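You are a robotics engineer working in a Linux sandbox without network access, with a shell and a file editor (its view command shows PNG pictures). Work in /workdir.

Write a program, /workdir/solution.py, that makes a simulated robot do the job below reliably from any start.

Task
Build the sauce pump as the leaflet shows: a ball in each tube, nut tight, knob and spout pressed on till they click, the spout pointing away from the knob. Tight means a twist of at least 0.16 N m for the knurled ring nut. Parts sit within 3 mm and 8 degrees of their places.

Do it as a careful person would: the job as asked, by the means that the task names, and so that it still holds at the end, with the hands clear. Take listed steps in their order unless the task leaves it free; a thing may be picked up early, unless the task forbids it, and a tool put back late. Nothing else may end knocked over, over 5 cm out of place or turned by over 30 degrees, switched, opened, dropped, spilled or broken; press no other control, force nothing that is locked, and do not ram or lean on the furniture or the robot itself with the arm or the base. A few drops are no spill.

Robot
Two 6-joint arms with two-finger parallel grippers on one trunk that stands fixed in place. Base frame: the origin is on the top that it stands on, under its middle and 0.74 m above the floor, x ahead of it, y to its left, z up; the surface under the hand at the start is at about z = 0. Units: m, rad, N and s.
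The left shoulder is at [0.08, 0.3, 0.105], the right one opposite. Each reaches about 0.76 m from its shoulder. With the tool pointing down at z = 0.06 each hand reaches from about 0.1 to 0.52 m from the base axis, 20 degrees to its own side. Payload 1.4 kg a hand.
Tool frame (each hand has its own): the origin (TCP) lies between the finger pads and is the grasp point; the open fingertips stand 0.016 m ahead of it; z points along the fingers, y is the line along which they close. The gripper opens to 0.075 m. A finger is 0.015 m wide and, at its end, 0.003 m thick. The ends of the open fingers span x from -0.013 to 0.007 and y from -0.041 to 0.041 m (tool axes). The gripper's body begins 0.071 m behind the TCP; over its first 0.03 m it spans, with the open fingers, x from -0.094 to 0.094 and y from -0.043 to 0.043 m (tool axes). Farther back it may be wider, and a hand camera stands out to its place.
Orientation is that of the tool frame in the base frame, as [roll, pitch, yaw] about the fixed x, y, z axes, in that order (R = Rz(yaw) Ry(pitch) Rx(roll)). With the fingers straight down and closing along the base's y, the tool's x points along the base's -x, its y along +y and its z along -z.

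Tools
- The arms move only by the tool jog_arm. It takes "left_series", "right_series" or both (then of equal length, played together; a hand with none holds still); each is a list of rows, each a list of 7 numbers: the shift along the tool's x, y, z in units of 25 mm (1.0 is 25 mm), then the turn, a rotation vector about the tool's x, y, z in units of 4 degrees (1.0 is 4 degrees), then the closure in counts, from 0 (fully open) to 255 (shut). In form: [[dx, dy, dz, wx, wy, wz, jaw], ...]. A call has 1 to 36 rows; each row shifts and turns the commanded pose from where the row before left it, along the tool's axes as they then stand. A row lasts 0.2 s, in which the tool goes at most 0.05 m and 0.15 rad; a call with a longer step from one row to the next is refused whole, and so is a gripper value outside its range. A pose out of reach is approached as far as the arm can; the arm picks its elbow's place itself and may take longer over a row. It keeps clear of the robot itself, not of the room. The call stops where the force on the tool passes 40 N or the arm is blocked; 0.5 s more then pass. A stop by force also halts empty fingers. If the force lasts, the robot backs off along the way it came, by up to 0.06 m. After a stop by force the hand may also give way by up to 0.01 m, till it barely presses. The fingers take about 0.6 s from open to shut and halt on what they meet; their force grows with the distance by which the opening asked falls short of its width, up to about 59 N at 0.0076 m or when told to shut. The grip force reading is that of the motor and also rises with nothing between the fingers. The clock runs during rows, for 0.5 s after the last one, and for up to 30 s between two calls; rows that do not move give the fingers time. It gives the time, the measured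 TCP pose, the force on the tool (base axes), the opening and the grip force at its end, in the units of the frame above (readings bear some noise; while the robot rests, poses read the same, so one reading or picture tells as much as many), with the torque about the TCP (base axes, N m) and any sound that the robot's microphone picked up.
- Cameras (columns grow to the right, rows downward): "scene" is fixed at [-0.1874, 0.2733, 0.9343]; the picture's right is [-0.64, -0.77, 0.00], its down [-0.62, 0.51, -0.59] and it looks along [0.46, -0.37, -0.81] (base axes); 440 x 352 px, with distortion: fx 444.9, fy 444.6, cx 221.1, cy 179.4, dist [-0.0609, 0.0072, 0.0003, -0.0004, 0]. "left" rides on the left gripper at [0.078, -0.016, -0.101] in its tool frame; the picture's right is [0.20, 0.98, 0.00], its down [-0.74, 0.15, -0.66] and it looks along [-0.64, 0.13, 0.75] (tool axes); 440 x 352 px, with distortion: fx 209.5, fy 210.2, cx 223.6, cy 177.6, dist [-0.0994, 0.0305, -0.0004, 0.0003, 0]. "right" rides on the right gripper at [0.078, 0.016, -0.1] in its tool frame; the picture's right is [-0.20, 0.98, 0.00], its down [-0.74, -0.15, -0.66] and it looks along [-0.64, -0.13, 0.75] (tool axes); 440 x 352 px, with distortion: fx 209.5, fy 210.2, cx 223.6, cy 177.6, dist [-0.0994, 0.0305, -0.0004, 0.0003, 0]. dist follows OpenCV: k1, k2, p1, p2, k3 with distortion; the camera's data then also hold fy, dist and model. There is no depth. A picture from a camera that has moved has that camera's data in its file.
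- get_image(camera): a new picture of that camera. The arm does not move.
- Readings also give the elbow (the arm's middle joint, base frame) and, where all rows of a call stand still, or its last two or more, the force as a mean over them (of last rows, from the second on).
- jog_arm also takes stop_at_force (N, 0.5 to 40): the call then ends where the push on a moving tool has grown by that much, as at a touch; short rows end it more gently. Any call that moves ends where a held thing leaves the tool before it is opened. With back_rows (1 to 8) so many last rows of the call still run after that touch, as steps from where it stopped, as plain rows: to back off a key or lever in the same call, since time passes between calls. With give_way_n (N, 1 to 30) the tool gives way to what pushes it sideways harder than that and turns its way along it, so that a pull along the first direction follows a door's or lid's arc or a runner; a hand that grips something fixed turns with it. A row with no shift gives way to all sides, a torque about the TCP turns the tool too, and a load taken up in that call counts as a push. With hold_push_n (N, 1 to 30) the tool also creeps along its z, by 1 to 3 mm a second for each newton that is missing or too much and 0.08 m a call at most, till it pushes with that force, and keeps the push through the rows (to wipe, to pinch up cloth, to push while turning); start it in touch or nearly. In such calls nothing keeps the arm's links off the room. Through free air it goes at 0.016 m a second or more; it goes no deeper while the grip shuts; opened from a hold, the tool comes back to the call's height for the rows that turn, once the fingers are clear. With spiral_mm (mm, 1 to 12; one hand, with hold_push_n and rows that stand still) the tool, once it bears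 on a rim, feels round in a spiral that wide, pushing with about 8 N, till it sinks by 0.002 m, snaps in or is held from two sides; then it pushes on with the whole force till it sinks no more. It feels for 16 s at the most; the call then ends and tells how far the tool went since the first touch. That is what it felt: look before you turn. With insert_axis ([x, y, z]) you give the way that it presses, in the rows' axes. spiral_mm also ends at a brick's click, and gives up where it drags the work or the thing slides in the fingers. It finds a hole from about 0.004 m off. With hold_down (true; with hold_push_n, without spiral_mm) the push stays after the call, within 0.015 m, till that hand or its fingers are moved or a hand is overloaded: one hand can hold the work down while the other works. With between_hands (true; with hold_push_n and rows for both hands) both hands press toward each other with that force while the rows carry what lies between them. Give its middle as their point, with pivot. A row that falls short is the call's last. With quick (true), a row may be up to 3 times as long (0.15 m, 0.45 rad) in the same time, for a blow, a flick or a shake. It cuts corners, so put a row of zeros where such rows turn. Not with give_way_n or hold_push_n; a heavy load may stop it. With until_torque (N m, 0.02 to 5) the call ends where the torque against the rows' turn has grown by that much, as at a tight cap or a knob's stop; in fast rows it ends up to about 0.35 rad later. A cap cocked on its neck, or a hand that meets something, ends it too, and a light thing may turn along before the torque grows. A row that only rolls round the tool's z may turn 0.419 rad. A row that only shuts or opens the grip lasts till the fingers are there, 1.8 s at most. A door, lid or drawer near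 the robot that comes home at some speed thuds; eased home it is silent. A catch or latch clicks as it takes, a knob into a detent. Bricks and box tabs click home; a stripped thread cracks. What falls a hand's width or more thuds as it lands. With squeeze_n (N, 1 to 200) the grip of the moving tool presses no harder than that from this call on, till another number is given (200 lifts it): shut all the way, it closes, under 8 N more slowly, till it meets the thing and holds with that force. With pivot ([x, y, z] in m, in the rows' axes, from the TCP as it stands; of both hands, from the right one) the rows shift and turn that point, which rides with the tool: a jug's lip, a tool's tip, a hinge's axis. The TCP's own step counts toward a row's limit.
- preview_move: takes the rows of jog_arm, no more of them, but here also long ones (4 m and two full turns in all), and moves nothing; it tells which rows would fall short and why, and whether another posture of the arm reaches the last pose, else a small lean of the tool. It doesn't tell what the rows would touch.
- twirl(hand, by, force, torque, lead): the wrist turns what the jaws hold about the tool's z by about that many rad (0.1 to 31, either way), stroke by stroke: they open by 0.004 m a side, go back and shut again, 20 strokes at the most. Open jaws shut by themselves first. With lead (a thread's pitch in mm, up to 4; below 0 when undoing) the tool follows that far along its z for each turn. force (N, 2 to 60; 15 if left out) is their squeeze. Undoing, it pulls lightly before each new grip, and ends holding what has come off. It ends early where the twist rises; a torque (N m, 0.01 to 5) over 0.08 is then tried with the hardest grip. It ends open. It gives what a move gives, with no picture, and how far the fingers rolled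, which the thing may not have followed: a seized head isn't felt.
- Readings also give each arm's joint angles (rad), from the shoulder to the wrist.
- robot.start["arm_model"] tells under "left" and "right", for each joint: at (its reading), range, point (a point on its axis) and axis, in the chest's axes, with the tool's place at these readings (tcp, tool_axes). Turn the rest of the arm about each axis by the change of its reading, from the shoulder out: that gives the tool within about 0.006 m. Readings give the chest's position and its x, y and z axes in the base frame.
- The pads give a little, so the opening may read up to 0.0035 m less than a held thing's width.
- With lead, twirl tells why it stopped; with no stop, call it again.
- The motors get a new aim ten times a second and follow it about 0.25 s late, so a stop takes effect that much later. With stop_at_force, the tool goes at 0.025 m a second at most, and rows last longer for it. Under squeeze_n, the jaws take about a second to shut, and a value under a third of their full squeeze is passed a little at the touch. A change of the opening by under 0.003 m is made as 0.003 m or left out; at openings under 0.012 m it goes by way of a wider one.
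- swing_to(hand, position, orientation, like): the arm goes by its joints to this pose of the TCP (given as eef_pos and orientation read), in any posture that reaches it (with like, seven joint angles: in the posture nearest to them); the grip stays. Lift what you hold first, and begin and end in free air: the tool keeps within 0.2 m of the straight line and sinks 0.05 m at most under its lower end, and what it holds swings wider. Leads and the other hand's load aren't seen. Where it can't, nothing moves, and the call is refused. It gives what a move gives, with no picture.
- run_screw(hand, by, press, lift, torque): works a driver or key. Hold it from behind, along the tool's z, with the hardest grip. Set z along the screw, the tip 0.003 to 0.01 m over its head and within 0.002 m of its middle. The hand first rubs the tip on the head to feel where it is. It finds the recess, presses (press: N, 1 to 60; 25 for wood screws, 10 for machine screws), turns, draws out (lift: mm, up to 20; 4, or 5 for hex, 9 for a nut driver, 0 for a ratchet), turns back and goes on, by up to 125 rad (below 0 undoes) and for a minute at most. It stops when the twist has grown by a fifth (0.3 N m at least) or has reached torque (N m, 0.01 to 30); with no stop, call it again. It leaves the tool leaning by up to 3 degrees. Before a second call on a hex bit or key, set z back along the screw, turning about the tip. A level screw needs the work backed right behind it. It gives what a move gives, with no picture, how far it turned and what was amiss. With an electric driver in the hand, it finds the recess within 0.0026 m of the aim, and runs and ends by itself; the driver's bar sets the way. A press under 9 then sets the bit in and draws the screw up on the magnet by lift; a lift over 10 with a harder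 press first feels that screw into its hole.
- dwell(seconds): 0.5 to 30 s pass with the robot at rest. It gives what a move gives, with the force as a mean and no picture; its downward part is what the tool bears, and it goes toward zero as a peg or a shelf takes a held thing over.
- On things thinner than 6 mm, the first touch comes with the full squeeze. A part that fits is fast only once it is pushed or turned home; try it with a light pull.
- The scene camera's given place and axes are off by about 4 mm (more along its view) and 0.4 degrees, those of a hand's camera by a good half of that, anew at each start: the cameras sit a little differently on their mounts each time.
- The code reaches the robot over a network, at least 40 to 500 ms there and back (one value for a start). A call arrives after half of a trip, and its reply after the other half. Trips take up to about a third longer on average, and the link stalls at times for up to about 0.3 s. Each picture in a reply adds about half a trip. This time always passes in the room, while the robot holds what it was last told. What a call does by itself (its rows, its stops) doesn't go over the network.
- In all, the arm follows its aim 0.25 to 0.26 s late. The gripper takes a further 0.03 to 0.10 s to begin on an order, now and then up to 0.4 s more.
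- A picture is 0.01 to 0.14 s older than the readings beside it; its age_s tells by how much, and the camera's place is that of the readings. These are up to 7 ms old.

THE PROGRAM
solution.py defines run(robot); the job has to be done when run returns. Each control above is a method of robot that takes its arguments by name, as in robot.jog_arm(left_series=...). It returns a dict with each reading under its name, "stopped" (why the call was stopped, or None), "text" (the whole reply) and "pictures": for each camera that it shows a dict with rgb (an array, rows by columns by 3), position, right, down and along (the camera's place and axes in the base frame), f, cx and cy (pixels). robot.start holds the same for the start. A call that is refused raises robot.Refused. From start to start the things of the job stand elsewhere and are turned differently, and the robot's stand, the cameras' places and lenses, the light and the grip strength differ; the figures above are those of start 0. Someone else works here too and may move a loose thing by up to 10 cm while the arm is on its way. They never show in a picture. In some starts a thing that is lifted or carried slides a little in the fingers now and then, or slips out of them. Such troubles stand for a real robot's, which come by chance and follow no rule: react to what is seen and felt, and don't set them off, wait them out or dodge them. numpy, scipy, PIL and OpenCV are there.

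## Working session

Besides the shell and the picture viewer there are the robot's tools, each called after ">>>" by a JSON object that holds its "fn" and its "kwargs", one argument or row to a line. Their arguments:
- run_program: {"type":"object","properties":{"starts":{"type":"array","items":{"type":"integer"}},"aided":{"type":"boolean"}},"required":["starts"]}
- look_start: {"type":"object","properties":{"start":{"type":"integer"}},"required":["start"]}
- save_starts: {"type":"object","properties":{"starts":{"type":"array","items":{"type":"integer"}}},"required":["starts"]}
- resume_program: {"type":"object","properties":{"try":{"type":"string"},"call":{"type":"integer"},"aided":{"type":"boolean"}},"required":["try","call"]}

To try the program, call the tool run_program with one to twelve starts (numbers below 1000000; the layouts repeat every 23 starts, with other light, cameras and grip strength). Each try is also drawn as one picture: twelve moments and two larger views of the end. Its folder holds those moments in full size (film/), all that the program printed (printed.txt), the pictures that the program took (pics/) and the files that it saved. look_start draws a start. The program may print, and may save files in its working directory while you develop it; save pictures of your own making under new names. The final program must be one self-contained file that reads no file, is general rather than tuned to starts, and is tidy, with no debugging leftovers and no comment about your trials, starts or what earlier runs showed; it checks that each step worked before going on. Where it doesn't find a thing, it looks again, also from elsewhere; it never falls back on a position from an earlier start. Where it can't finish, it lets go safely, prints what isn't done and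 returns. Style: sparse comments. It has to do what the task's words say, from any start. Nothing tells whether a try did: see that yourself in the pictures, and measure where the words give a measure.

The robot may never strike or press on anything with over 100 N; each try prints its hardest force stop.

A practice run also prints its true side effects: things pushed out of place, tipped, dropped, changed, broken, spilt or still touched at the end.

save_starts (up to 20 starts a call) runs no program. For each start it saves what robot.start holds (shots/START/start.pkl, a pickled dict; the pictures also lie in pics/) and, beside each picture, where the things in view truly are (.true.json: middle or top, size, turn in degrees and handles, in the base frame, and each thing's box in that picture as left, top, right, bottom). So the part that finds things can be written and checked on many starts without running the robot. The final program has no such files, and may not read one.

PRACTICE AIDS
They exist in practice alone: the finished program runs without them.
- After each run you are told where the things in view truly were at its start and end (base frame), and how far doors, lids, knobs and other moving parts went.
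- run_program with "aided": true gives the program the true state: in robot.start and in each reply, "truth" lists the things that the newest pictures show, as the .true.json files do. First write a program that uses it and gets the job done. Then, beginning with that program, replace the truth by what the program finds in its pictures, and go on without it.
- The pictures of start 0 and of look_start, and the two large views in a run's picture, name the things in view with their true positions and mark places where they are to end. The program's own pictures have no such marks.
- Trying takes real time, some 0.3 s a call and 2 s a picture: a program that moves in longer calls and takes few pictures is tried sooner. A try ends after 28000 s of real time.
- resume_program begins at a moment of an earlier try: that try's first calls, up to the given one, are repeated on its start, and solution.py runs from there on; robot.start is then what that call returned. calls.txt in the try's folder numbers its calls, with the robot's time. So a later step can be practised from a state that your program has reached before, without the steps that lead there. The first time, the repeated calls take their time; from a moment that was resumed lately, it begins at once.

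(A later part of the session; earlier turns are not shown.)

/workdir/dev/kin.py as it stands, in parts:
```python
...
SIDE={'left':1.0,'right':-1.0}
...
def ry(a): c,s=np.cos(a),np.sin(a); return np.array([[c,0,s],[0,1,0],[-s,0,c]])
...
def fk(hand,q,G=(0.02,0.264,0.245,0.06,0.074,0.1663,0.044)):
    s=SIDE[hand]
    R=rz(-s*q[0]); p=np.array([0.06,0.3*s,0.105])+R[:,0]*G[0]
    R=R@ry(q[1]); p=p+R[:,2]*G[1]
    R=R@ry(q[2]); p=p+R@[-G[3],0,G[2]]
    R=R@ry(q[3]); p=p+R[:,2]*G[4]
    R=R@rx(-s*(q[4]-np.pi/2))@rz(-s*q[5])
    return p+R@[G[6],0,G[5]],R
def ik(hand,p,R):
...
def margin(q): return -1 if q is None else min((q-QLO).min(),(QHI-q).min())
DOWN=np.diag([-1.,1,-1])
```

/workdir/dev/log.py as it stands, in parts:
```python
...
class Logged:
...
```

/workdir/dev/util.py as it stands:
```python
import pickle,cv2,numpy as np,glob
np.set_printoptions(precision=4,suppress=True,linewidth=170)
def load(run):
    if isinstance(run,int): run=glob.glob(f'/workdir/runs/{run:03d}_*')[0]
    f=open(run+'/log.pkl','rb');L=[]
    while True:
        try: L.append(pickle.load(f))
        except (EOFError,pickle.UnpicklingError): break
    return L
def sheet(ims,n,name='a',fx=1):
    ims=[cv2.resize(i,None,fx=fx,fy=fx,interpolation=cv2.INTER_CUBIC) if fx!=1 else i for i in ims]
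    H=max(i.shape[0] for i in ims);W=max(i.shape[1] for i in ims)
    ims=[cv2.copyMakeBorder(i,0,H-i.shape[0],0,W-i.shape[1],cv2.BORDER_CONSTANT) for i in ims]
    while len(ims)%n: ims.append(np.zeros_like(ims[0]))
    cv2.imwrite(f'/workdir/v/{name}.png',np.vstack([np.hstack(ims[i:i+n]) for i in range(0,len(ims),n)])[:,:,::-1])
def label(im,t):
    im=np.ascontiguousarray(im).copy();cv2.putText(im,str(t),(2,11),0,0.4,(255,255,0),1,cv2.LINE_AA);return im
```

View /workdir/v/a.png

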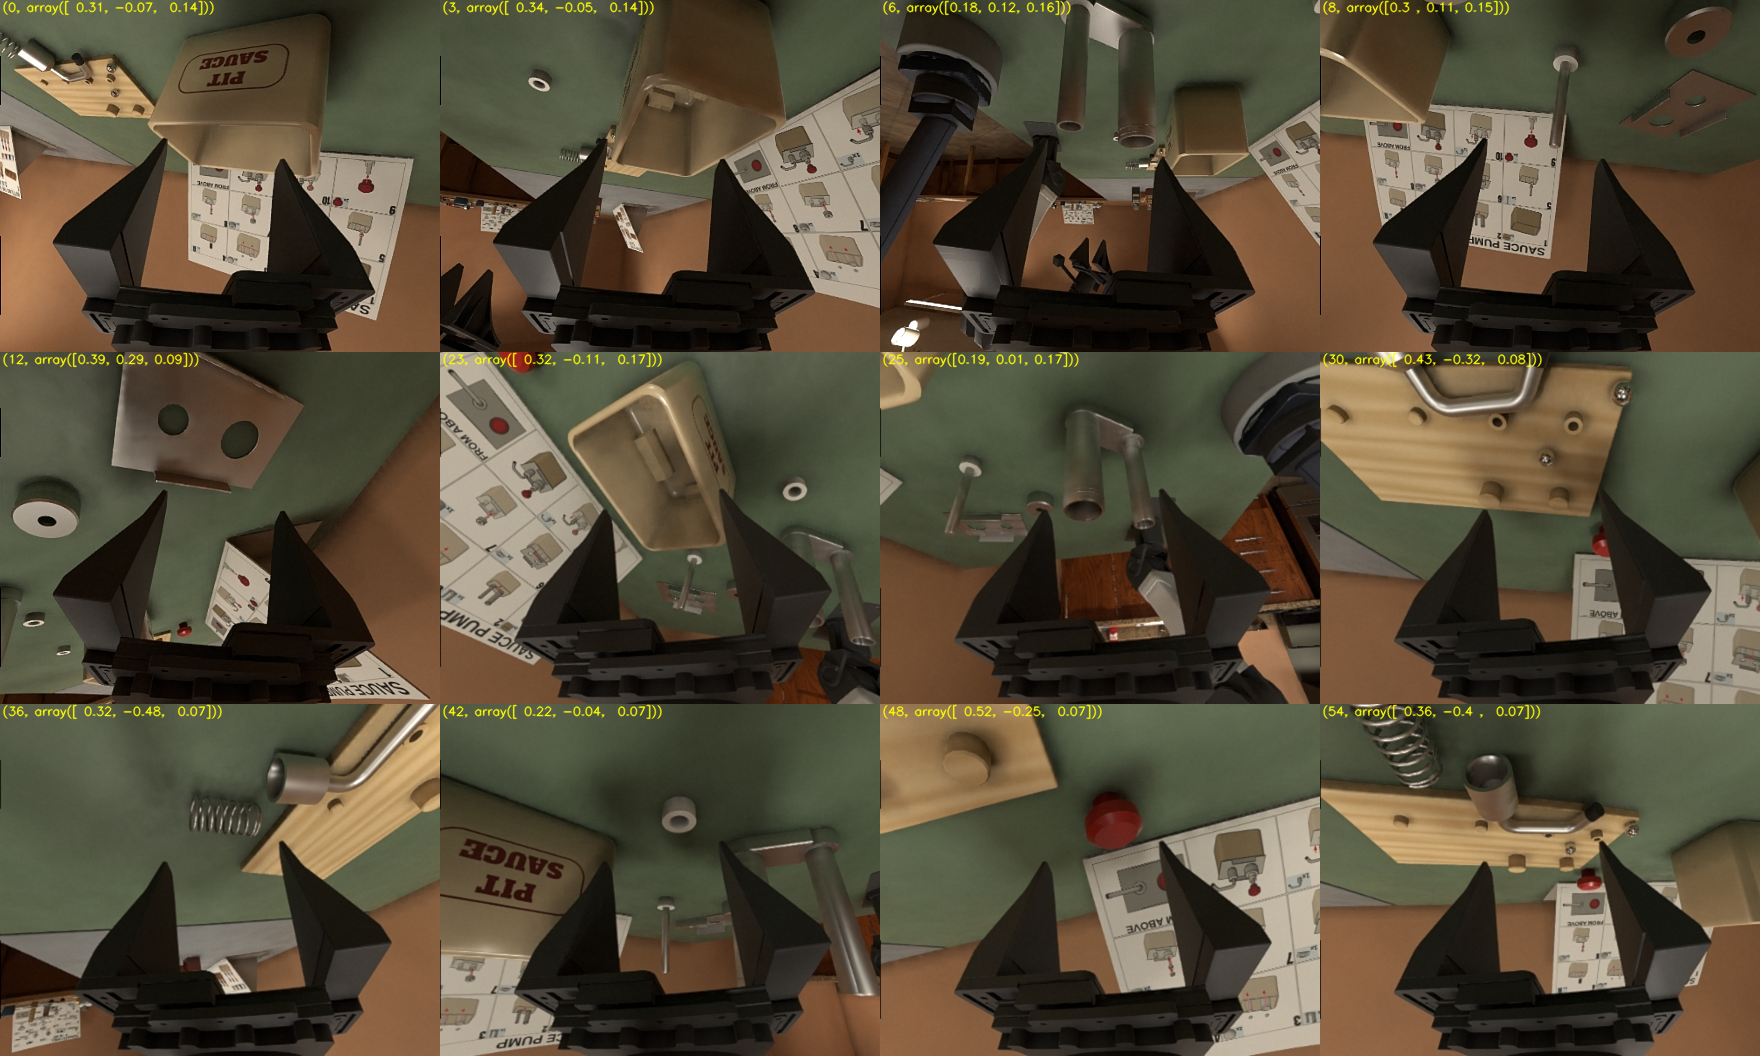

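```bash
cd /workdir/dev; tail -60 ../solution.py | head -80; python -c "
from util import *
L=load(8)
for n,a,r in L[1:4]: print(n,a if n!='jog_arm' else '',{k:v for k,v in r.items() if k not in('pictures','truth')})
"; python -c "
from kin import *
print('min tilt by r (cols) and z (rows), margin 0.06')
rs=np.arange(.1,.8,.05);print('     ',*['%4.2f'%r for r in rs])
for z in (0.01,.06,.11,.125,.14,.17,.2,.23,.26,.3):
    o=[]
    for r in rs:
        t=[t for t in range(-60,101,2) if margin(ik('right',np.array([.06+r,-.3,z]),ry(-np.radians(t))@DOWN))>.06]
        o.append('%4d'%t[0] if t else '   -')
    print('%.3f'%z,*o)
print('max tilt')
for z in (0.01,.06,.11,.14,.2,.26):
    o=[]
    for r in rs:
        t=[t for t in range(-60,101,2) if margin(ik('right',np.array([.06+r,-.3,z]),ry(-np.radians(t))@DOWN))>.06]
        o.append('%4d'%t[-1] if t else '   -')
    print('%.3f'%z,*o)
"
```

```text
    R=R@rx(-s*(q[4]-np.pi/2))@rz(-s*q[5])
    return p+R@[G[6],0,G[5]],R
def ik(hand,p,R):
    s=SIDE[hand]
    w=p-R@[0.044,0,0.1663]-[0.06,0.3*s,0.105]
    az=np.arctan2(w[1],w[0]); A=rz(az); M=A.T@R; w=A.T@w
    z=M[:,2]; pitch=np.arctan2(z[0],z[2])%(2*np.pi)
    if pitch>1.75*np.pi: pitch-=2*np.pi
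    b=-np.arcsin(np.clip(z[1],-1,1))
    N=(ry(pitch)@rx(b)).T@M; c=np.arctan2(N[1,0],N[0,0])
    x=w[0]-0.02-0.074*np.sin(pitch); h=w[2]-0.074*np.cos(pitch)
    L1,L2=0.264,np.hypot(0.245,0.06)
    k=(x*x+h*h-L1*L1-L2*L2)/(2*L1*L2)
    if abs(k)>1: return None
    e=np.arccos(k); q2=np.arctan2(x,h)-np.arctan2(L2*np.sin(e),L1+L2*np.cos(e)); q3=e+np.arctan2(0.06,0.245)
    return np.array([-s*az,q2,q3,pitch-q2-q3,np.pi/2-s*b,-s*c])
def margin(q): return -1 if q is None else min((q-QLO).min(),(QHI-q).min())
DOWN=np.diag([-1.,1,-1])
import pickle as _pk
class Logged:
    def __init__(s,robot):
        s.r=robot; s.start=robot.start; s.Refused=robot.Refused; s.f=open('log.pkl','wb'); s.put('start',{},robot.start)
    def put(s,n,a,r):
        _pk.dump((n,a,r),s.f); s.f.flush()
    def __getattr__(s,n):
        def f(**a):
            r=getattr(s.r,n)(**a); s.put(n,a,r); return r
        return f
def run(robot):
    robot=Logged(robot)
    def sw(hand,p,R):
        try:
            r=robot.swing_to(hand=hand,position=list(map(float,p)),orientation=list(Ro.from_matrix(R).as_euler('xyz')))
            if r['stopped']: print(r['stopped'])
            return True
        except robot.Refused as e:
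            print(e)
    for h in SIDE:
        sw(h,[0.35,0.3*SIDE[h],0.28],ry(-0.7)@DOWN)
    P=np.array([0.33,-0.02,0.27])
    R=rz(-1.0)@ry(-1.15)@DOWN
    def obs(d,dz=0):
        c=P+[0,0,dz]-R@np.array([-np.sin(0.33),0.05,np.cos(0.33)])*d
        sw('left',c-R@[0.078,-0.016,-0.101],R)
    for d,dz in ((0.27,0.04),(0.2,0.0)):
      obs(d,dz)
      for az,tilt,roll in ((0.55,0.6,0),(0.8,0.6,1.3),(0.8,0.6,-1.8),(1.3,0.9,0.3)):
        if sw('right',P,rz(az)@ry(-tilt)@DOWN@rz(roll)):
            robot.get_image(camera='left');robot.get_image(camera='right')
            if d<0.25:
                robot.jog_arm(right_series=[[0,0,0,0,0,0,210]]*3)
                robot.get_image(camera='left');robot.get_image(camera='right')
                robot.jog_arm(right_series=[[0,0,0,0,0,0,0]]*3)
    sw('left',[0.35,0.3,0.28],ry(-0.7)@DOWN)
    for j in (0,50,100,150,200,230,255,0):
        r=robot.jog_arm(right_series=[[0,0,0,0,0,0,j]]*3,left_series=[[0,0,0,0,0,0,j]]*3)
        print(j,r['right_gripper_width'],r['right_gripper_force'],r['time'])
        robot.get_image(camera='left');robot.get_image(camera='right')
    for p,R in (([0.385,-0.1,0.145],rz(0.6)@DOWN),([0.385,-0.06,0.15],rz(1.2)@DOWN),([0.36,-0.1,0.145],rz(2.2)@rx(-.1)@DOWN),([0.36,-0.14,0.145],rz(-1.2)@DOWN)):
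        if sw('right',p,R): robot.get_image(camera='right')
swing_to {'hand': 'left', 'position': [0.35, 0.3, 0.28], 'orientation': [np.float64(3.141592653589793), np.float64(0.7000000000000002), np.float64(3.141592653589793)]} {'stopped': None, 'text': 'time: 1.3\nleft_eef_pos: [0.3527, 0.298, 0.2802]\nleft_orientation: [-3.133, 0.714, -3.138]\nleft_ft_force: [-1.0, -1.1, -1.4]\nleft_wrist_torque: [-0.03, -0.07, 0.01]\nleft_gripper_width: 0.0749\nleft_gripper_force: 0.0\nleft_joint angles: [0.003, -0.258, 0.0, 1.525, 1.159, 1.567, 0.005]\nleft_elbow: [0.0128, 0.3001, 0.3601]\nright_eef_pos: [0.3983, -0.2956, 0.119]\nright_orientation: [3.137, -0.028, 3.138]\nright_ft_force: [0.5, 0.0, -0.2]\nright_wrist_torque: [0.01, 0.03, -0.01]\nright_gripper_width: 0.0749\nright_gripper_force: 0.0\nright_joint angles: [0.009, 0.459, 0.0, 1.286, 1.422, 1.566, 0.012]\nright_elbow: [0.1971, -0.2989, 0.342]\nchest position: [-0.0001, -0.0002, 0.105]\nchest axes: [[1.0, 0.0001, 0.0], [-0.0001, 1.0, 0.0], [0.0, 0.0, 1.0]]', 'time': 1.3, 'left_eef_pos': [0.3527, 0.298, 0.2802], 'left_orientation': [-3.133, 0.714, -3.138], 'left_ft_force': [-1.0, -1.1, -1.4], 'left_wrist_torque': [-0.03, -0.07, 0.01], 'left_gripper_width': 0.0749, 'left_gripper_force': 0.0, 'left_joint angles': [0.003, -0.258, 0.0, 1.525, 1.159, 1.567, 0.005], 'left_elbow': [0.0128, 0.3001, 0.3601], 'right_eef_pos': [0.3983, -0.2956, 0.119], 'right_orientation': [3.137, -0.028, 3.138], 'right_ft_force': [0.5, 0.0, -0.2], 'right_wrist_torque': [0.01, 0.03, -0.01], 'right_gripper_width': 0.0749, 'right_gripper_force': 0.0, 'right_joint angles': [0.009, 0.459, 0.0, 1.286, 1.422, 1.566, 0.012], 'right_elbow': [0.1971, -0.2989, 0.342], 'chest position': [-0.0001, -0.0002, 0.105], 'chest axes': [[1.0, 0.0001, 0.0], [-0.0001, 1.0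, 0.0], [0.0, 0.0, 1.0]]}
swing_to {'hand': 'right', 'position': [0.35, -0.3, 0.28], 'orientation': [np.float64(3.141592653589793), np.float64(0.7000000000000002), np.float64(3.141592653589793)]} {'stopped': None, 'text': 'time: 2.6\nleft_eef_pos: [0.3508, 0.2979, 0.2796]\nleft_orientation: [-3.133, 0.705, -3.138]\nleft_ft_force: [-0.9, -0.9, -3.3]\nleft_wrist_torque: [-0.07, -0.1, 0.04]\nleft_gripper_width: 0.0749\nleft_gripper_force: 0.1\nleft_joint angles: [0.003, -0.258, 0.0, 1.525, 1.169, 1.567, 0.005]\nleft_elbow: [0.0128, 0.3001, 0.3601]\nright_eef_pos: [0.3471, -0.2988, 0.2821]\nright_orientation: [3.134, 0.702, 3.136]\nright_ft_force: [0.2, -0.4, 2.2]\nright_wrist_torque: [0.09, 0.06, 0.01]\nright_gripper_width: 0.0749\nright_gripper_force: 0.0\nright_joint angles: [0.002, -0.26, 0.0, 1.511, 1.189, 1.569, 0.007]\nright_elbow: [0.0118, -0.3002, 0.3601]\nchest position: [-0.0001, -0.0002, 0.105]\nchest axes: [[1.0, -0.0001, 0.0], [0.0001, 1.0, 0.0], [0.0, 0.0, 1.0]]', 'time': 2.6, 'left_eef_pos': [0.3508, 0.2979, 0.2796], 'left_orientation': [-3.133, 0.705, -3.138], 'left_ft_force': [-0.9, -0.9, -3.3], 'left_wrist_torque': [-0.07, -0.1, 0.04], 'left_gripper_width': 0.0749, 'left_gripper_force': 0.1, 'left_joint angles': [0.003, -0.258, 0.0, 1.525, 1.169, 1.567, 0.005], 'left_elbow': [0.0128, 0.3001, 0.3601], 'right_eef_pos': [0.3471, -0.2988, 0.2821], 'right_orientation': [3.134, 0.702, 3.136], 'right_ft_force': [0.2, -0.4, 2.2], 'right_wrist_torque': [0.09, 0.06, 0.01], 'right_gripper_width': 0.0749, 'right_gripper_force': 0.0, 'right_joint angles': [0.002, -0.26, 0.0, 1.511, 1.189, 1.569, 0.007], 'right_elbow': [0.0118, -0.3002, 0.3601], 'chest position': [-0.0001, -0.0002, 0.105], 'chest axes': [[1.0, -0.0001, 0.0], [0.0001, 1.0, 0.0], [0.0, 0.0, 1.0]]}
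swing_to {'hand': 'left', 'position': [0.25384810167116445, 0.10322659399866557, 0.3644196944163844], 'orientation': [np.float64(3.141592653589793), np.float64(1.15), np.float64(2.141592653589793)]} {'stopped': None, 'text': 'time: 3.9\nleft_eef_pos: [0.2536, 0.1043, 0.3651]\nleft_orientation: [-3.115, 1.149, 2.167]\nleft_ft_force: [1.0, 2.0, -0.3]\nleft_wrist_torque: [0.0, 0.0, -0.08]\nleft_gripper_width: 0.0749\nleft_gripper_force: 0.0\nleft_joint angles: [0.595, -0.499, 0.0, 1.574, 0.949, 1.201, -0.164]\nleft_elbow: [-0.028, 0.3599, 0.3371]\nright_eef_pos: [0.3471, -0.2989, 0.2822]\nright_orientation: [3.133, 0.702, 3.135]\nright_ft_force: [-1.4, -0.5, 1.6]\nright_wrist_torque: [0.04, 0.04, 0.01]\nright_gripper_width: 0.0749\nright_gripper_force: 0.0\nright_joint angles: [0.002, -0.26, 0.0, 1.511, 1.189, 1.567, 0.007]\nright_elbow: [0.0118, -0.3002, 0.3601]\nchest position: [-0.0001, -0.0002, 0.105]\nchest axes: [[1.0, 0.0, 0.0], [0.0, 1.0, 0.0], [0.0, 0.0, 1.0]]', 'time': 3.9, 'left_eef_pos': [0.2536, 0.1043, 0.3651], 'left_orientation': [-3.115, 1.149, 2.167], 'left_ft_force': [1.0, 2.0, -0.3], 'left_wrist_torque': [0.0, 0.0, -0.08], 'left_gripper_width': 0.0749, 'left_gripper_force': 0.0, 'left_joint angles': [0.595, -0.499, 0.0, 1.574, 0.949, 1.201, -0.164], 'left_elbow': [-0.028, 0.3599, 0.3371], 'right_eef_pos': [0.3471, -0.2989, 0.2822], 'right_orientation': [3.133, 0.702, 3.135], 'right_ft_force': [-1.4, -0.5, 1.6], 'right_wrist_torque': [0.04, 0.04, 0.01], 'right_gripper_width': 0.0749, 'right_gripper_force': 0.0, 'right_joint angles': [0.002, -0.26, 0.0, 1.511, 1.189, 1.567, 0.007], 'right_elbow': [0.0118, -0.3002, 0.3601], 'chest position': [-0.0001, -0.0002, 0.105], 'chest axes': [[1.0, 0.0, 0.0], [0.0, 1.0, 0.0], [0.0, 0.0, 1.0]]}
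min tilt by r (cols) and z (rows), margin 0.06
      0.10 0.15 0.20 0.25 0.30 0.35 0.40 0.45 0.50 0.55 0.60 0.65 0.70 0.75
0.010  -60  -54  -44  -34  -26  -18  -10   -2    8   20   30   42   56   72
0.060  -48  -38  -32  -24  -18  -12   -4    4   12   24   34   46   58   74
0.110  -14  -18  -16  -12   -8   -4    2   10   18   28   40   50   62   78
0.125   -4  -12  -12   -8   -6    0    4   12   20   30   40   52   64   80
0.140    4   -4   -6   -6   -2    2    8   14   22   32   42   52   64   80
0.170   20    8    2    2    4    8   12   18   26   36   46   56   68   84
0.200   30   18   12   10   10   14   18   22   30   40   50   60   72   88
0.230   38   26   20   18   18   20   22   28   36   44   54   64   76   92
0.260   44   34   28   24   24   26   28   34   40   48   58   68   80   98
0.300    -   42   36   34   32   32   36   40   48   56   64   74   86    -
max tilt
0.010   36   48   48   54   62   76   78   82   86   90   96  100  100  100
0.060   42   52   64   64   70   82   86   88   92   96  100  100  100  100
0.110   48   58   70   76   80   90   94   94   98  100  100  100  100  100
0.140   50   62   74   84   86   96   98  100  100  100  100  100  100  100
0.200   50   72   82   98  100  100  100  100  100  100  100  100  100  100
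0.260   50   74   94  100  100  100  100  100  100  100  100  100  100  100
```

```bash
cd /workdir/dev; python -c "
from util import *
ims=[]
for i in (2,25):
    d=pickle.load(open(f'../shots/{i}/start.pkl','rb'))
    ims+=[d['pictures'][k]['rgb'] for k in ('scene','left','right')]
sheet(ims,3,'a',1.3)
import json
for i in range(23):
    D={}
    for j in (i,i+23):
      for f in glob.glob(f'../shots/{j}/pics/*.true.json'):
        t=json.load(open(f)); t=t if isinstance(t,list) else t.get('things',t)
        for o in t: D[o['name']]=o
    print(i,*['%s(%.2f,%.2f|%d)'%(k.split()[-1],*D[k]['centre'][:2],D[k]['yaw']) for k in ('sauce crock','pump body','pump lid','knurled ring nut','pump spout') if k in D], 'r=%.2f'%np.hypot(D['sauce crock']['centre'][0]-.06,D['sauce crock']['centre'][1]+.3))
"
```

```text
0 crock(0.36,-0.10|-75) body(0.18,0.06|158) lid(0.41,0.30|178) nut(0.28,0.21|13) spout(0.37,-0.38|114) r=0.36
1 crock(0.19,-0.10|50) body(0.30,0.08|-131) lid(0.28,0.25|-22) nut(0.10,-0.01|134) spout(0.52,-0.57|-133) r=0.24
2 crock(0.49,0.14|-137) body(0.69,0.41|-103) lid(0.82,0.20|120) nut(0.49,0.30|-125) spout(0.24,0.31|-150) r=0.62
3 crock(0.32,-0.09|-69) body(0.19,0.00|-154) lid(0.39,0.27|-149) nut(0.24,0.14|45) spout(0.30,-0.36|159) r=0.34
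4 crock(0.34,-0.09|-93) body(0.24,0.15|47) lid(0.37,0.28|66) nut(0.28,0.04|42) spout(0.49,-0.35|-172) r=0.35
5 crock(0.35,-0.18|-60) body(0.25,-0.06|158) lid(0.41,0.22|-171) nut(0.25,0.18|-52) spout(0.40,-0.62|-87) r=0.32
6 crock(0.14,-0.14|-28) body(0.21,-0.02|-10) lid(0.41,0.23|-61) nut(0.14,0.07|-138) spout(0.35,-0.45|-64) r=0.18
7 crock(0.30,-0.12|-137) body(0.19,0.05|-167) lid(0.41,0.23|-70) nut(0.14,0.13|134) spout(0.23,-0.32|-16) r=0.30
8 crock(0.36,-0.10|-75) body(0.10,0.04|148) lid(0.35,0.32|27) nut(0.30,0.04|-151) spout(0.25,-0.31|-120) r=0.36
9 crock(0.23,-0.12|179) body(0.21,0.10|-42) lid(0.36,0.25|-158) nut(0.15,0.01|-75) spout(0.45,-0.30|-15) r=0.25
10 crock(0.36,-0.10|-60) body(0.17,0.10|-126) lid(0.30,0.26|-139) nut(0.18,-0.14|126) spout(0.39,-0.40|-166) r=0.36
11 crock(0.31,-0.12|134) body(0.14,-0.01|-31) lid(0.30,0.29|-152) nut(0.20,0.10|25) spout(0.21,-0.37|-177) r=0.31
12 crock(0.36,-0.17|-75) body(0.29,-0.03|29) lid(0.37,0.23|-3) nut(0.22,0.04|-32) spout(0.56,-0.45|-64) r=0.33
13 crock(0.26,-0.07|48) body(0.25,0.12|-135) lid(0.32,0.28|111) nut(0.12,0.07|26) spout(0.38,-0.20|-41) r=0.31
14 crock(0.30,-0.13|136) body(0.12,0.06|-148) lid(0.40,0.30|-32) nut(0.16,-0.03|32) spout(0.32,-0.39|-9) r=0.29
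15 crock(0.18,-0.09|47) body(0.15,0.11|-45) lid(0.44,0.33|12) nut(0.24,0.06|-109) spout(0.36,-0.10|-52) r=0.24
16 crock(0.18,-0.14|-93) body(0.26,0.00|-68) lid(0.38,0.19|32) nut(0.21,0.13|69) spout(0.48,-0.46|-88) r=0.20
17 crock(0.30,-0.09|58) body(0.18,0.01|16) lid(0.36,0.28|127) nut(0.10,0.12|145) spout(0.38,-0.21|-162) r=0.32
18 crock(0.25,-0.15|-137) body(0.21,-0.01|-116) lid(0.40,0.16|173) nut(0.19,0.10|146) spout(0.48,-0.45|177) r=0.24
19 crock(0.17,-0.03|-58) body(0.27,-0.18|-156) lid(0.42,0.24|-95) nut(0.26,0.20|-173) spout(0.51,-0.52|45) r=0.30
20 crock(0.29,-0.05|132) body(0.15,0.01|-70) lid(0.43,0.34|147) nut(0.09,0.11|-27) spout(0.22,-0.22|65) r=0.34
21 crock(0.28,-0.09|-135) body(0.21,0.14|-37) lid(0.36,0.23|122) nut(0.12,-0.01|160) spout(0.40,-0.36|151) r=0.30
22 crock(0.24,-0.17|-146) body(0.32,-0.02|137) lid(0.35,0.26|120) nut(0.24,0.13|120) spout(0.40,-0.40|147) r=0.22
```

View /workdir/v/a.png

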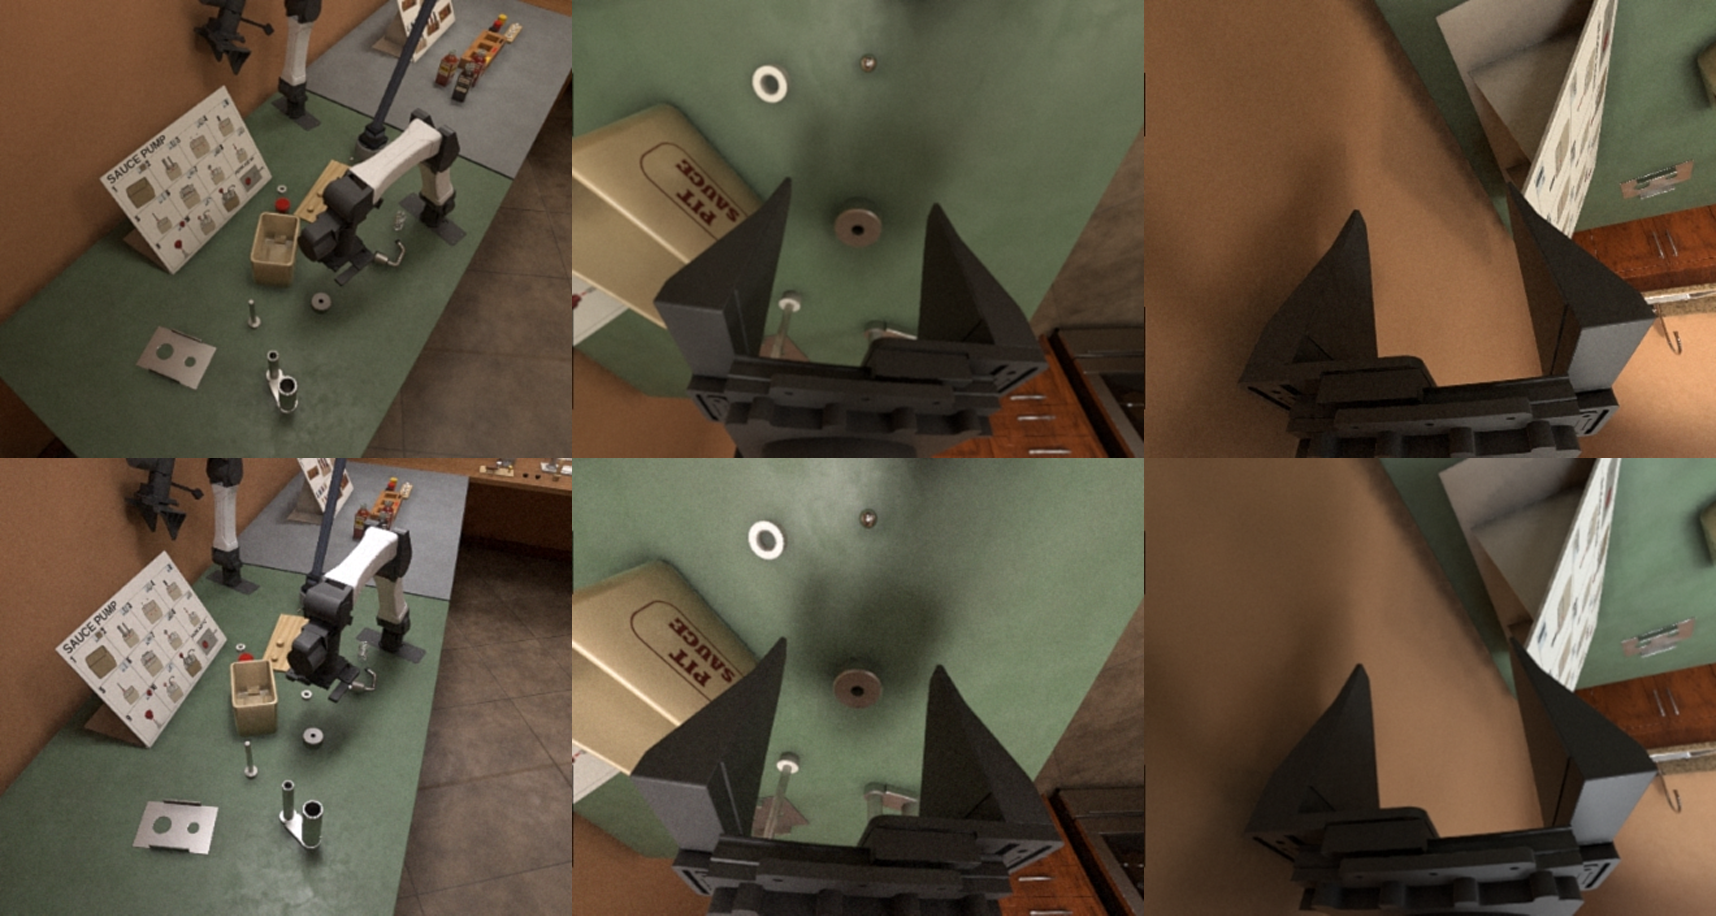

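```bash
cd /workdir; cat > dev/p_fric.py <<'E'
def run(robot):
    robot=Logged(robot); rng=np.random.default_rng(1)
    Q={}; LOG=[]
    def sync(q):
        for h in SIDE:
            p,R=fk(h,q); robot.swing_to(hand=h,position=list(map(float,p)),orientation=list(map(float,Ro.from_matrix(R).as_euler('xyz')))); Q[h]=q.copy()
    def go(qs,tag,still=0):
        a={}
        for h in SIDE:
            rows=[]
            for q in qs:
                p0,R0=fk(h,Q[h]);p,R=fk(h,q)
                rows.append([*map(float,R0.T@(p-p0)/.025),*map(float,Ro.from_matrix(R0.T@R).as_rotvec()/np.radians(4)),0]);Q[h]=q.copy()
            a[h+'_series']=rows+[[0]*7]*still
        r=robot.jog_arm(**a);LOG.append((tag,np.array(qs),r))
    poses=[ik('right',np.array([.06+r,-.3,z]),ry(-t)@DOWN) for r,z,t in ((.27,.22,.55),(.36,.2,.8),(.2,.18,.3))]
    for k,q0 in enumerate(poses):
        sync(q0)
        for i in range(20): go([q0+rng.normal(size=6)*.02],f'rand{k}',3)
        if k==0:
            q=q0-.04;go([q],'pre',3)
            for s in (1,-1):
                for i in range(22): q=q+s*.003;go([q],'ramp')
            for i in range(8):
                q=q0+rng.normal(size=6)*.03;go([q],'jump');go([q],'wait');
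                b=np.array([.006,.013,.016,.011,.009,.009])
                go([q+b*a*(-1)**j for j,a in enumerate((1.6,1.4,1.2,1,.85,.7,.55,.4,0)) for _ in range(2)],'dither')
    _pk.dump(LOG,open('fr.pkl','wb'))
E
cat dev/kin.py dev/log.py dev/p_fric.py > solution.py
```

```text
(no output)
```

>>> {"fn": "run_program", "kwargs": {
  "starts": [0,1,3,4]
}}

```text
start 0: the program ran to its end; ended at 177 s after 135 calls; force stops 0; side effects: none; picture: runs/009_start0/film.png
truly, at the start (base frame, m): sauce crock middle [0.359, -0.099, 0.055], turned -75.0 degrees; pump body middle [0.179, 0.056, 0.065], turned 158.0 degrees; valve ball middle [0.424, -0.326, 0.017], turned -98.0 degrees; valve ball middle [0.368, -0.292, 0.017], turned -168.0 degrees; pump spring middle [0.335, -0.472, 0.013], turned -74.0 degrees; plunger middle [0.364, 0.116, 0.058], turned -99.0 degrees; pump lid middle [0.408, 0.304, 0.009], turned 178.0 degrees; portion collar middle [0.225, -0.038, 0.007], turned -4.0 degrees; portion collar middle [0.24, -0.237, 0.007], turned 46.0 degrees; knurled ring nut middle [0.282, 0.207, 0.012], turned 13.0 degrees; pump knob middle [0.524, -0.23, 0.016], turned -75.0 degrees; pump spout middle [0.367, -0.384, 0.015], turned 114.0 degrees; parts board middle [0.449, -0.4, 0.014], turned -80.0 degrees; leaflet middle [0.637, -0.023, 0.133], turned -75.0 degrees
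truly, at the end (base frame, m): sauce crock middle [0.359, -0.099, 0.055], turned -75.0 degrees; pump body middle [0.179, 0.056, 0.065], turned 158.0 degrees; valve ball middle [0.424, -0.326, 0.017], turned -98.0 degrees; valve ball middle [0.368, -0.292, 0.017], turned -168.0 degrees; pump spring middle [0.335, -0.472, 0.013], turned -74.0 degrees; plunger middle [0.364, 0.116, 0.058], turned -99.0 degrees; pump lid middle [0.408, 0.304, 0.009], turned 178.0 degrees; portion collar middle [0.225, -0.038, 0.007], turned -4.0 degrees; portion collar middle [0.24, -0.237, 0.007], turned 46.0 degrees; knurled ring nut middle [0.282, 0.207, 0.012], turned 13.0 degrees; pump knob middle [0.524, -0.23, 0.016], turned -75.0 degrees; pump spout middle [0.367, -0.384, 0.015], turned 114.0 degrees; parts board middle [0.449, -0.4, 0.014], turned -80.0 degrees

start 1: the program ran to its end; ended at 177 s after 135 calls; force stops 0; side effects: none; picture: runs/009_start1/film.png
truly, at the start (base frame, m): sauce crock middle [0.19, -0.102, 0.055], turned 50.0 degrees; pump body middle [0.305, 0.081, 0.065], turned -131.0 degrees; valve ball middle [0.349, -0.37, 0.017], turned 20.0 degrees; pump spring middle [0.224, -0.308, 0.025], turned 148.0 degrees; plunger middle [0.311, -0.005, 0.058], turned -42.0 degrees; pump lid middle [0.276, 0.254, 0.009], turned -22.0 degrees; portion collar middle [0.557, -0.436, 0.007], turned 0.0 degrees; portion collar middle [0.478, -0.4, 0.007], turned -137.0 degrees; knurled ring nut middle [0.101, -0.012, 0.012], turned 134.0 degrees; pump knob middle [0.524, -0.301, 0.016], turned -75.0 degrees; pump spout middle [0.524, -0.566, 0.013], turned -133.0 degrees; parts board middle [0.364, -0.368, 0.014], turned -77.0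 degrees
truly, at the end (base frame, m): sauce crock middle [0.19, -0.102, 0.055], turned 50.0 degrees; pump body middle [0.305, 0.081, 0.065], turned -131.0 degrees; valve ball middle [0.349, -0.37, 0.017], turned 20.0 degrees; pump spring middle [0.224, -0.308, 0.025], turned 148.0 degrees; plunger middle [0.311, -0.005, 0.058], turned -42.0 degrees; pump lid middle [0.276, 0.254, 0.009], turned -22.0 degrees; portion collar middle [0.557, -0.436, 0.007], turned 0.0 degrees; portion collar middle [0.478, -0.4, 0.007], turned -137.0 degrees; knurled ring nut middle [0.101, -0.012, 0.012], turned 134.0 degrees; pump knob middle [0.524, -0.301, 0.016], turned -75.0 degrees; pump spout middle [0.524, -0.566, 0.013], turned -133.0 degrees; parts board middle [0.364, -0.368, 0.014], turned -77.0 degrees; leaflet middle [0.637, -0.093, 0.133], turned -75.0 degrees

start 3: the program ran to its end; ended at 186 s after 135 calls; force stops 0; side effects: none; picture: runs/009_start3/film.png
truly, at the start (base frame, m): sauce crock middle [0.32, -0.086, 0.055], turned -69.0 degrees; pump body middle [0.187, 0.0, 0.065], turned -154.0 degrees; valve ball middle [0.382, -0.311, 0.017], turned -142.0 degrees; pump spring middle [0.51, -0.461, 0.025], turned -92.0 degrees; plunger middle [0.365, 0.1, 0.058], turned -94.0 degrees; pump lid middle [0.387, 0.268, 0.009], turned -149.0 degrees; portion collar middle [0.467, -0.436, 0.017], turned -119.0 degrees; portion collar middle [0.463, -0.201, 0.007], turned -155.0 degrees; knurled ring nut middle [0.238, 0.136, 0.012], turned 45.0 degrees; pump knob middle [0.527, -0.237, 0.016], turned -50.0 degrees; pump spout middle [0.296, -0.361, 0.025], turned 159.0 degrees; parts board middle [0.393, -0.361, 0.014],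 turned -78.0 degrees; leaflet middle [0.637, -0.023, 0.133], turned -75.0 degrees
truly, at the end (base frame, m): sauce crock middle [0.32, -0.086, 0.055], turned -69.0 degrees; pump body middle [0.187, 0.0, 0.065], turned -154.0 degrees; valve ball middle [0.382, -0.311, 0.017], turned -142.0 degrees; valve ball middle [0.288, -0.223, 0.007], turned 175.0 degrees; pump spring middle [0.51, -0.461, 0.025], turned -92.0 degrees; plunger middle [0.365, 0.1, 0.058], turned -94.0 degrees; pump lid middle [0.387, 0.268, 0.009], turned -149.0 degrees; portion collar middle [0.467, -0.436, 0.017], turned -119.0 degrees; portion collar middle [0.463, -0.201, 0.007], turned -155.0 degrees; knurled ring nut middle [0.238, 0.136, 0.012], turned 45.0 degrees; pump knob middle [0.527, -0.237, 0.016], turned -50.0 degrees; pump spout middle [0.296, -0.361, 0.025], turned 159.0 degrees; parts board middle [0.393, -0.361, 0.014], turned -78.0 degrees

start 4: the program ran to its end; ended at 175 s after 135 calls; force stops 0; side effects: none; picture: runs/009_start4/film.png
truly, at the start (base frame, m): sauce crock middle [0.338, -0.092, 0.055], turned -93.0 degrees; pump body middle [0.242, 0.153, 0.065], turned 47.0 degrees; pump spring middle [0.234, -0.198, 0.025], turned 24.0 degrees; plunger middle [0.372, 0.101, 0.058], turned -39.0 degrees; pump lid middle [0.367, 0.275, 0.009], turned 66.0 degrees; portion collar middle [0.212, -0.317, 0.007], turned -89.0 degrees; portion collar middle [0.333, -0.257, 0.007], turned -65.0 degrees; knurled ring nut middle [0.285, 0.037, 0.012], turned 42.0 degrees; pump knob middle [0.494, -0.201, 0.016], turned -84.0 degrees; pump spout middle [0.486, -0.353, 0.015], turned -172.0 degrees; parts board middle [0.435, -0.395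, 0.014], turned -84.0 degrees; leaflet middle [0.639, -0.025, 0.133], turned -74.0 degrees
truly, at the end (base frame, m): sauce crock middle [0.338, -0.092, 0.055], turned -93.0 degrees; pump body middle [0.242, 0.153, 0.065], turned 47.0 degrees; valve ball middle [0.257, -0.288, 0.007], turned 154.0 degrees; valve ball middle [0.565, -0.448, 0.007], turned -65.0 degrees; pump spring middle [0.234, -0.198, 0.025], turned 24.0 degrees; plunger middle [0.372, 0.101, 0.058], turned -39.0 degrees; pump lid middle [0.367, 0.275, 0.009], turned 66.0 degrees; portion collar middle [0.212, -0.317, 0.007], turned -89.0 degrees; portion collar middle [0.333, -0.257, 0.007], turned -65.0 degrees; pump knob middle [0.494, -0.201, 0.016], turned -84.0 degrees; pump spout middle [0.486, -0.353, 0.015], turned -172.0 degrees; parts board middle [0.435, -0.395, 0.014], turned -84.0 degrees
```

```bash
ls /workdir/runs; ls -la --time-style=full-iso /workdir/runs/*/fr.pkl
```

```text
002_start1
004_start0
005_start0
006_start0
007_start0
008_start23
009_start0
009_start1
009_start3
009_start4
-rw-r--r-- 1 agent agent 287705 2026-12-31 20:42:52.688014703 +0000 /workdir/runs/009_start0/fr.pkl
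-rw-r--r-- 1 agent agent 288001 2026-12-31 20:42:51.884151919 +0000 /workdir/runs/009_start1/fr.pkl
-rw-r--r-- 1 agent agent 288230 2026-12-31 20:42:59.155106576 +0000 /workdir/runs/009_start3/fr.pkl
-rw-r--r-- 1 agent agent 288247 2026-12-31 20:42:52.064310269 +0000 /workdir/runs/009_start4/fr.pkl
```

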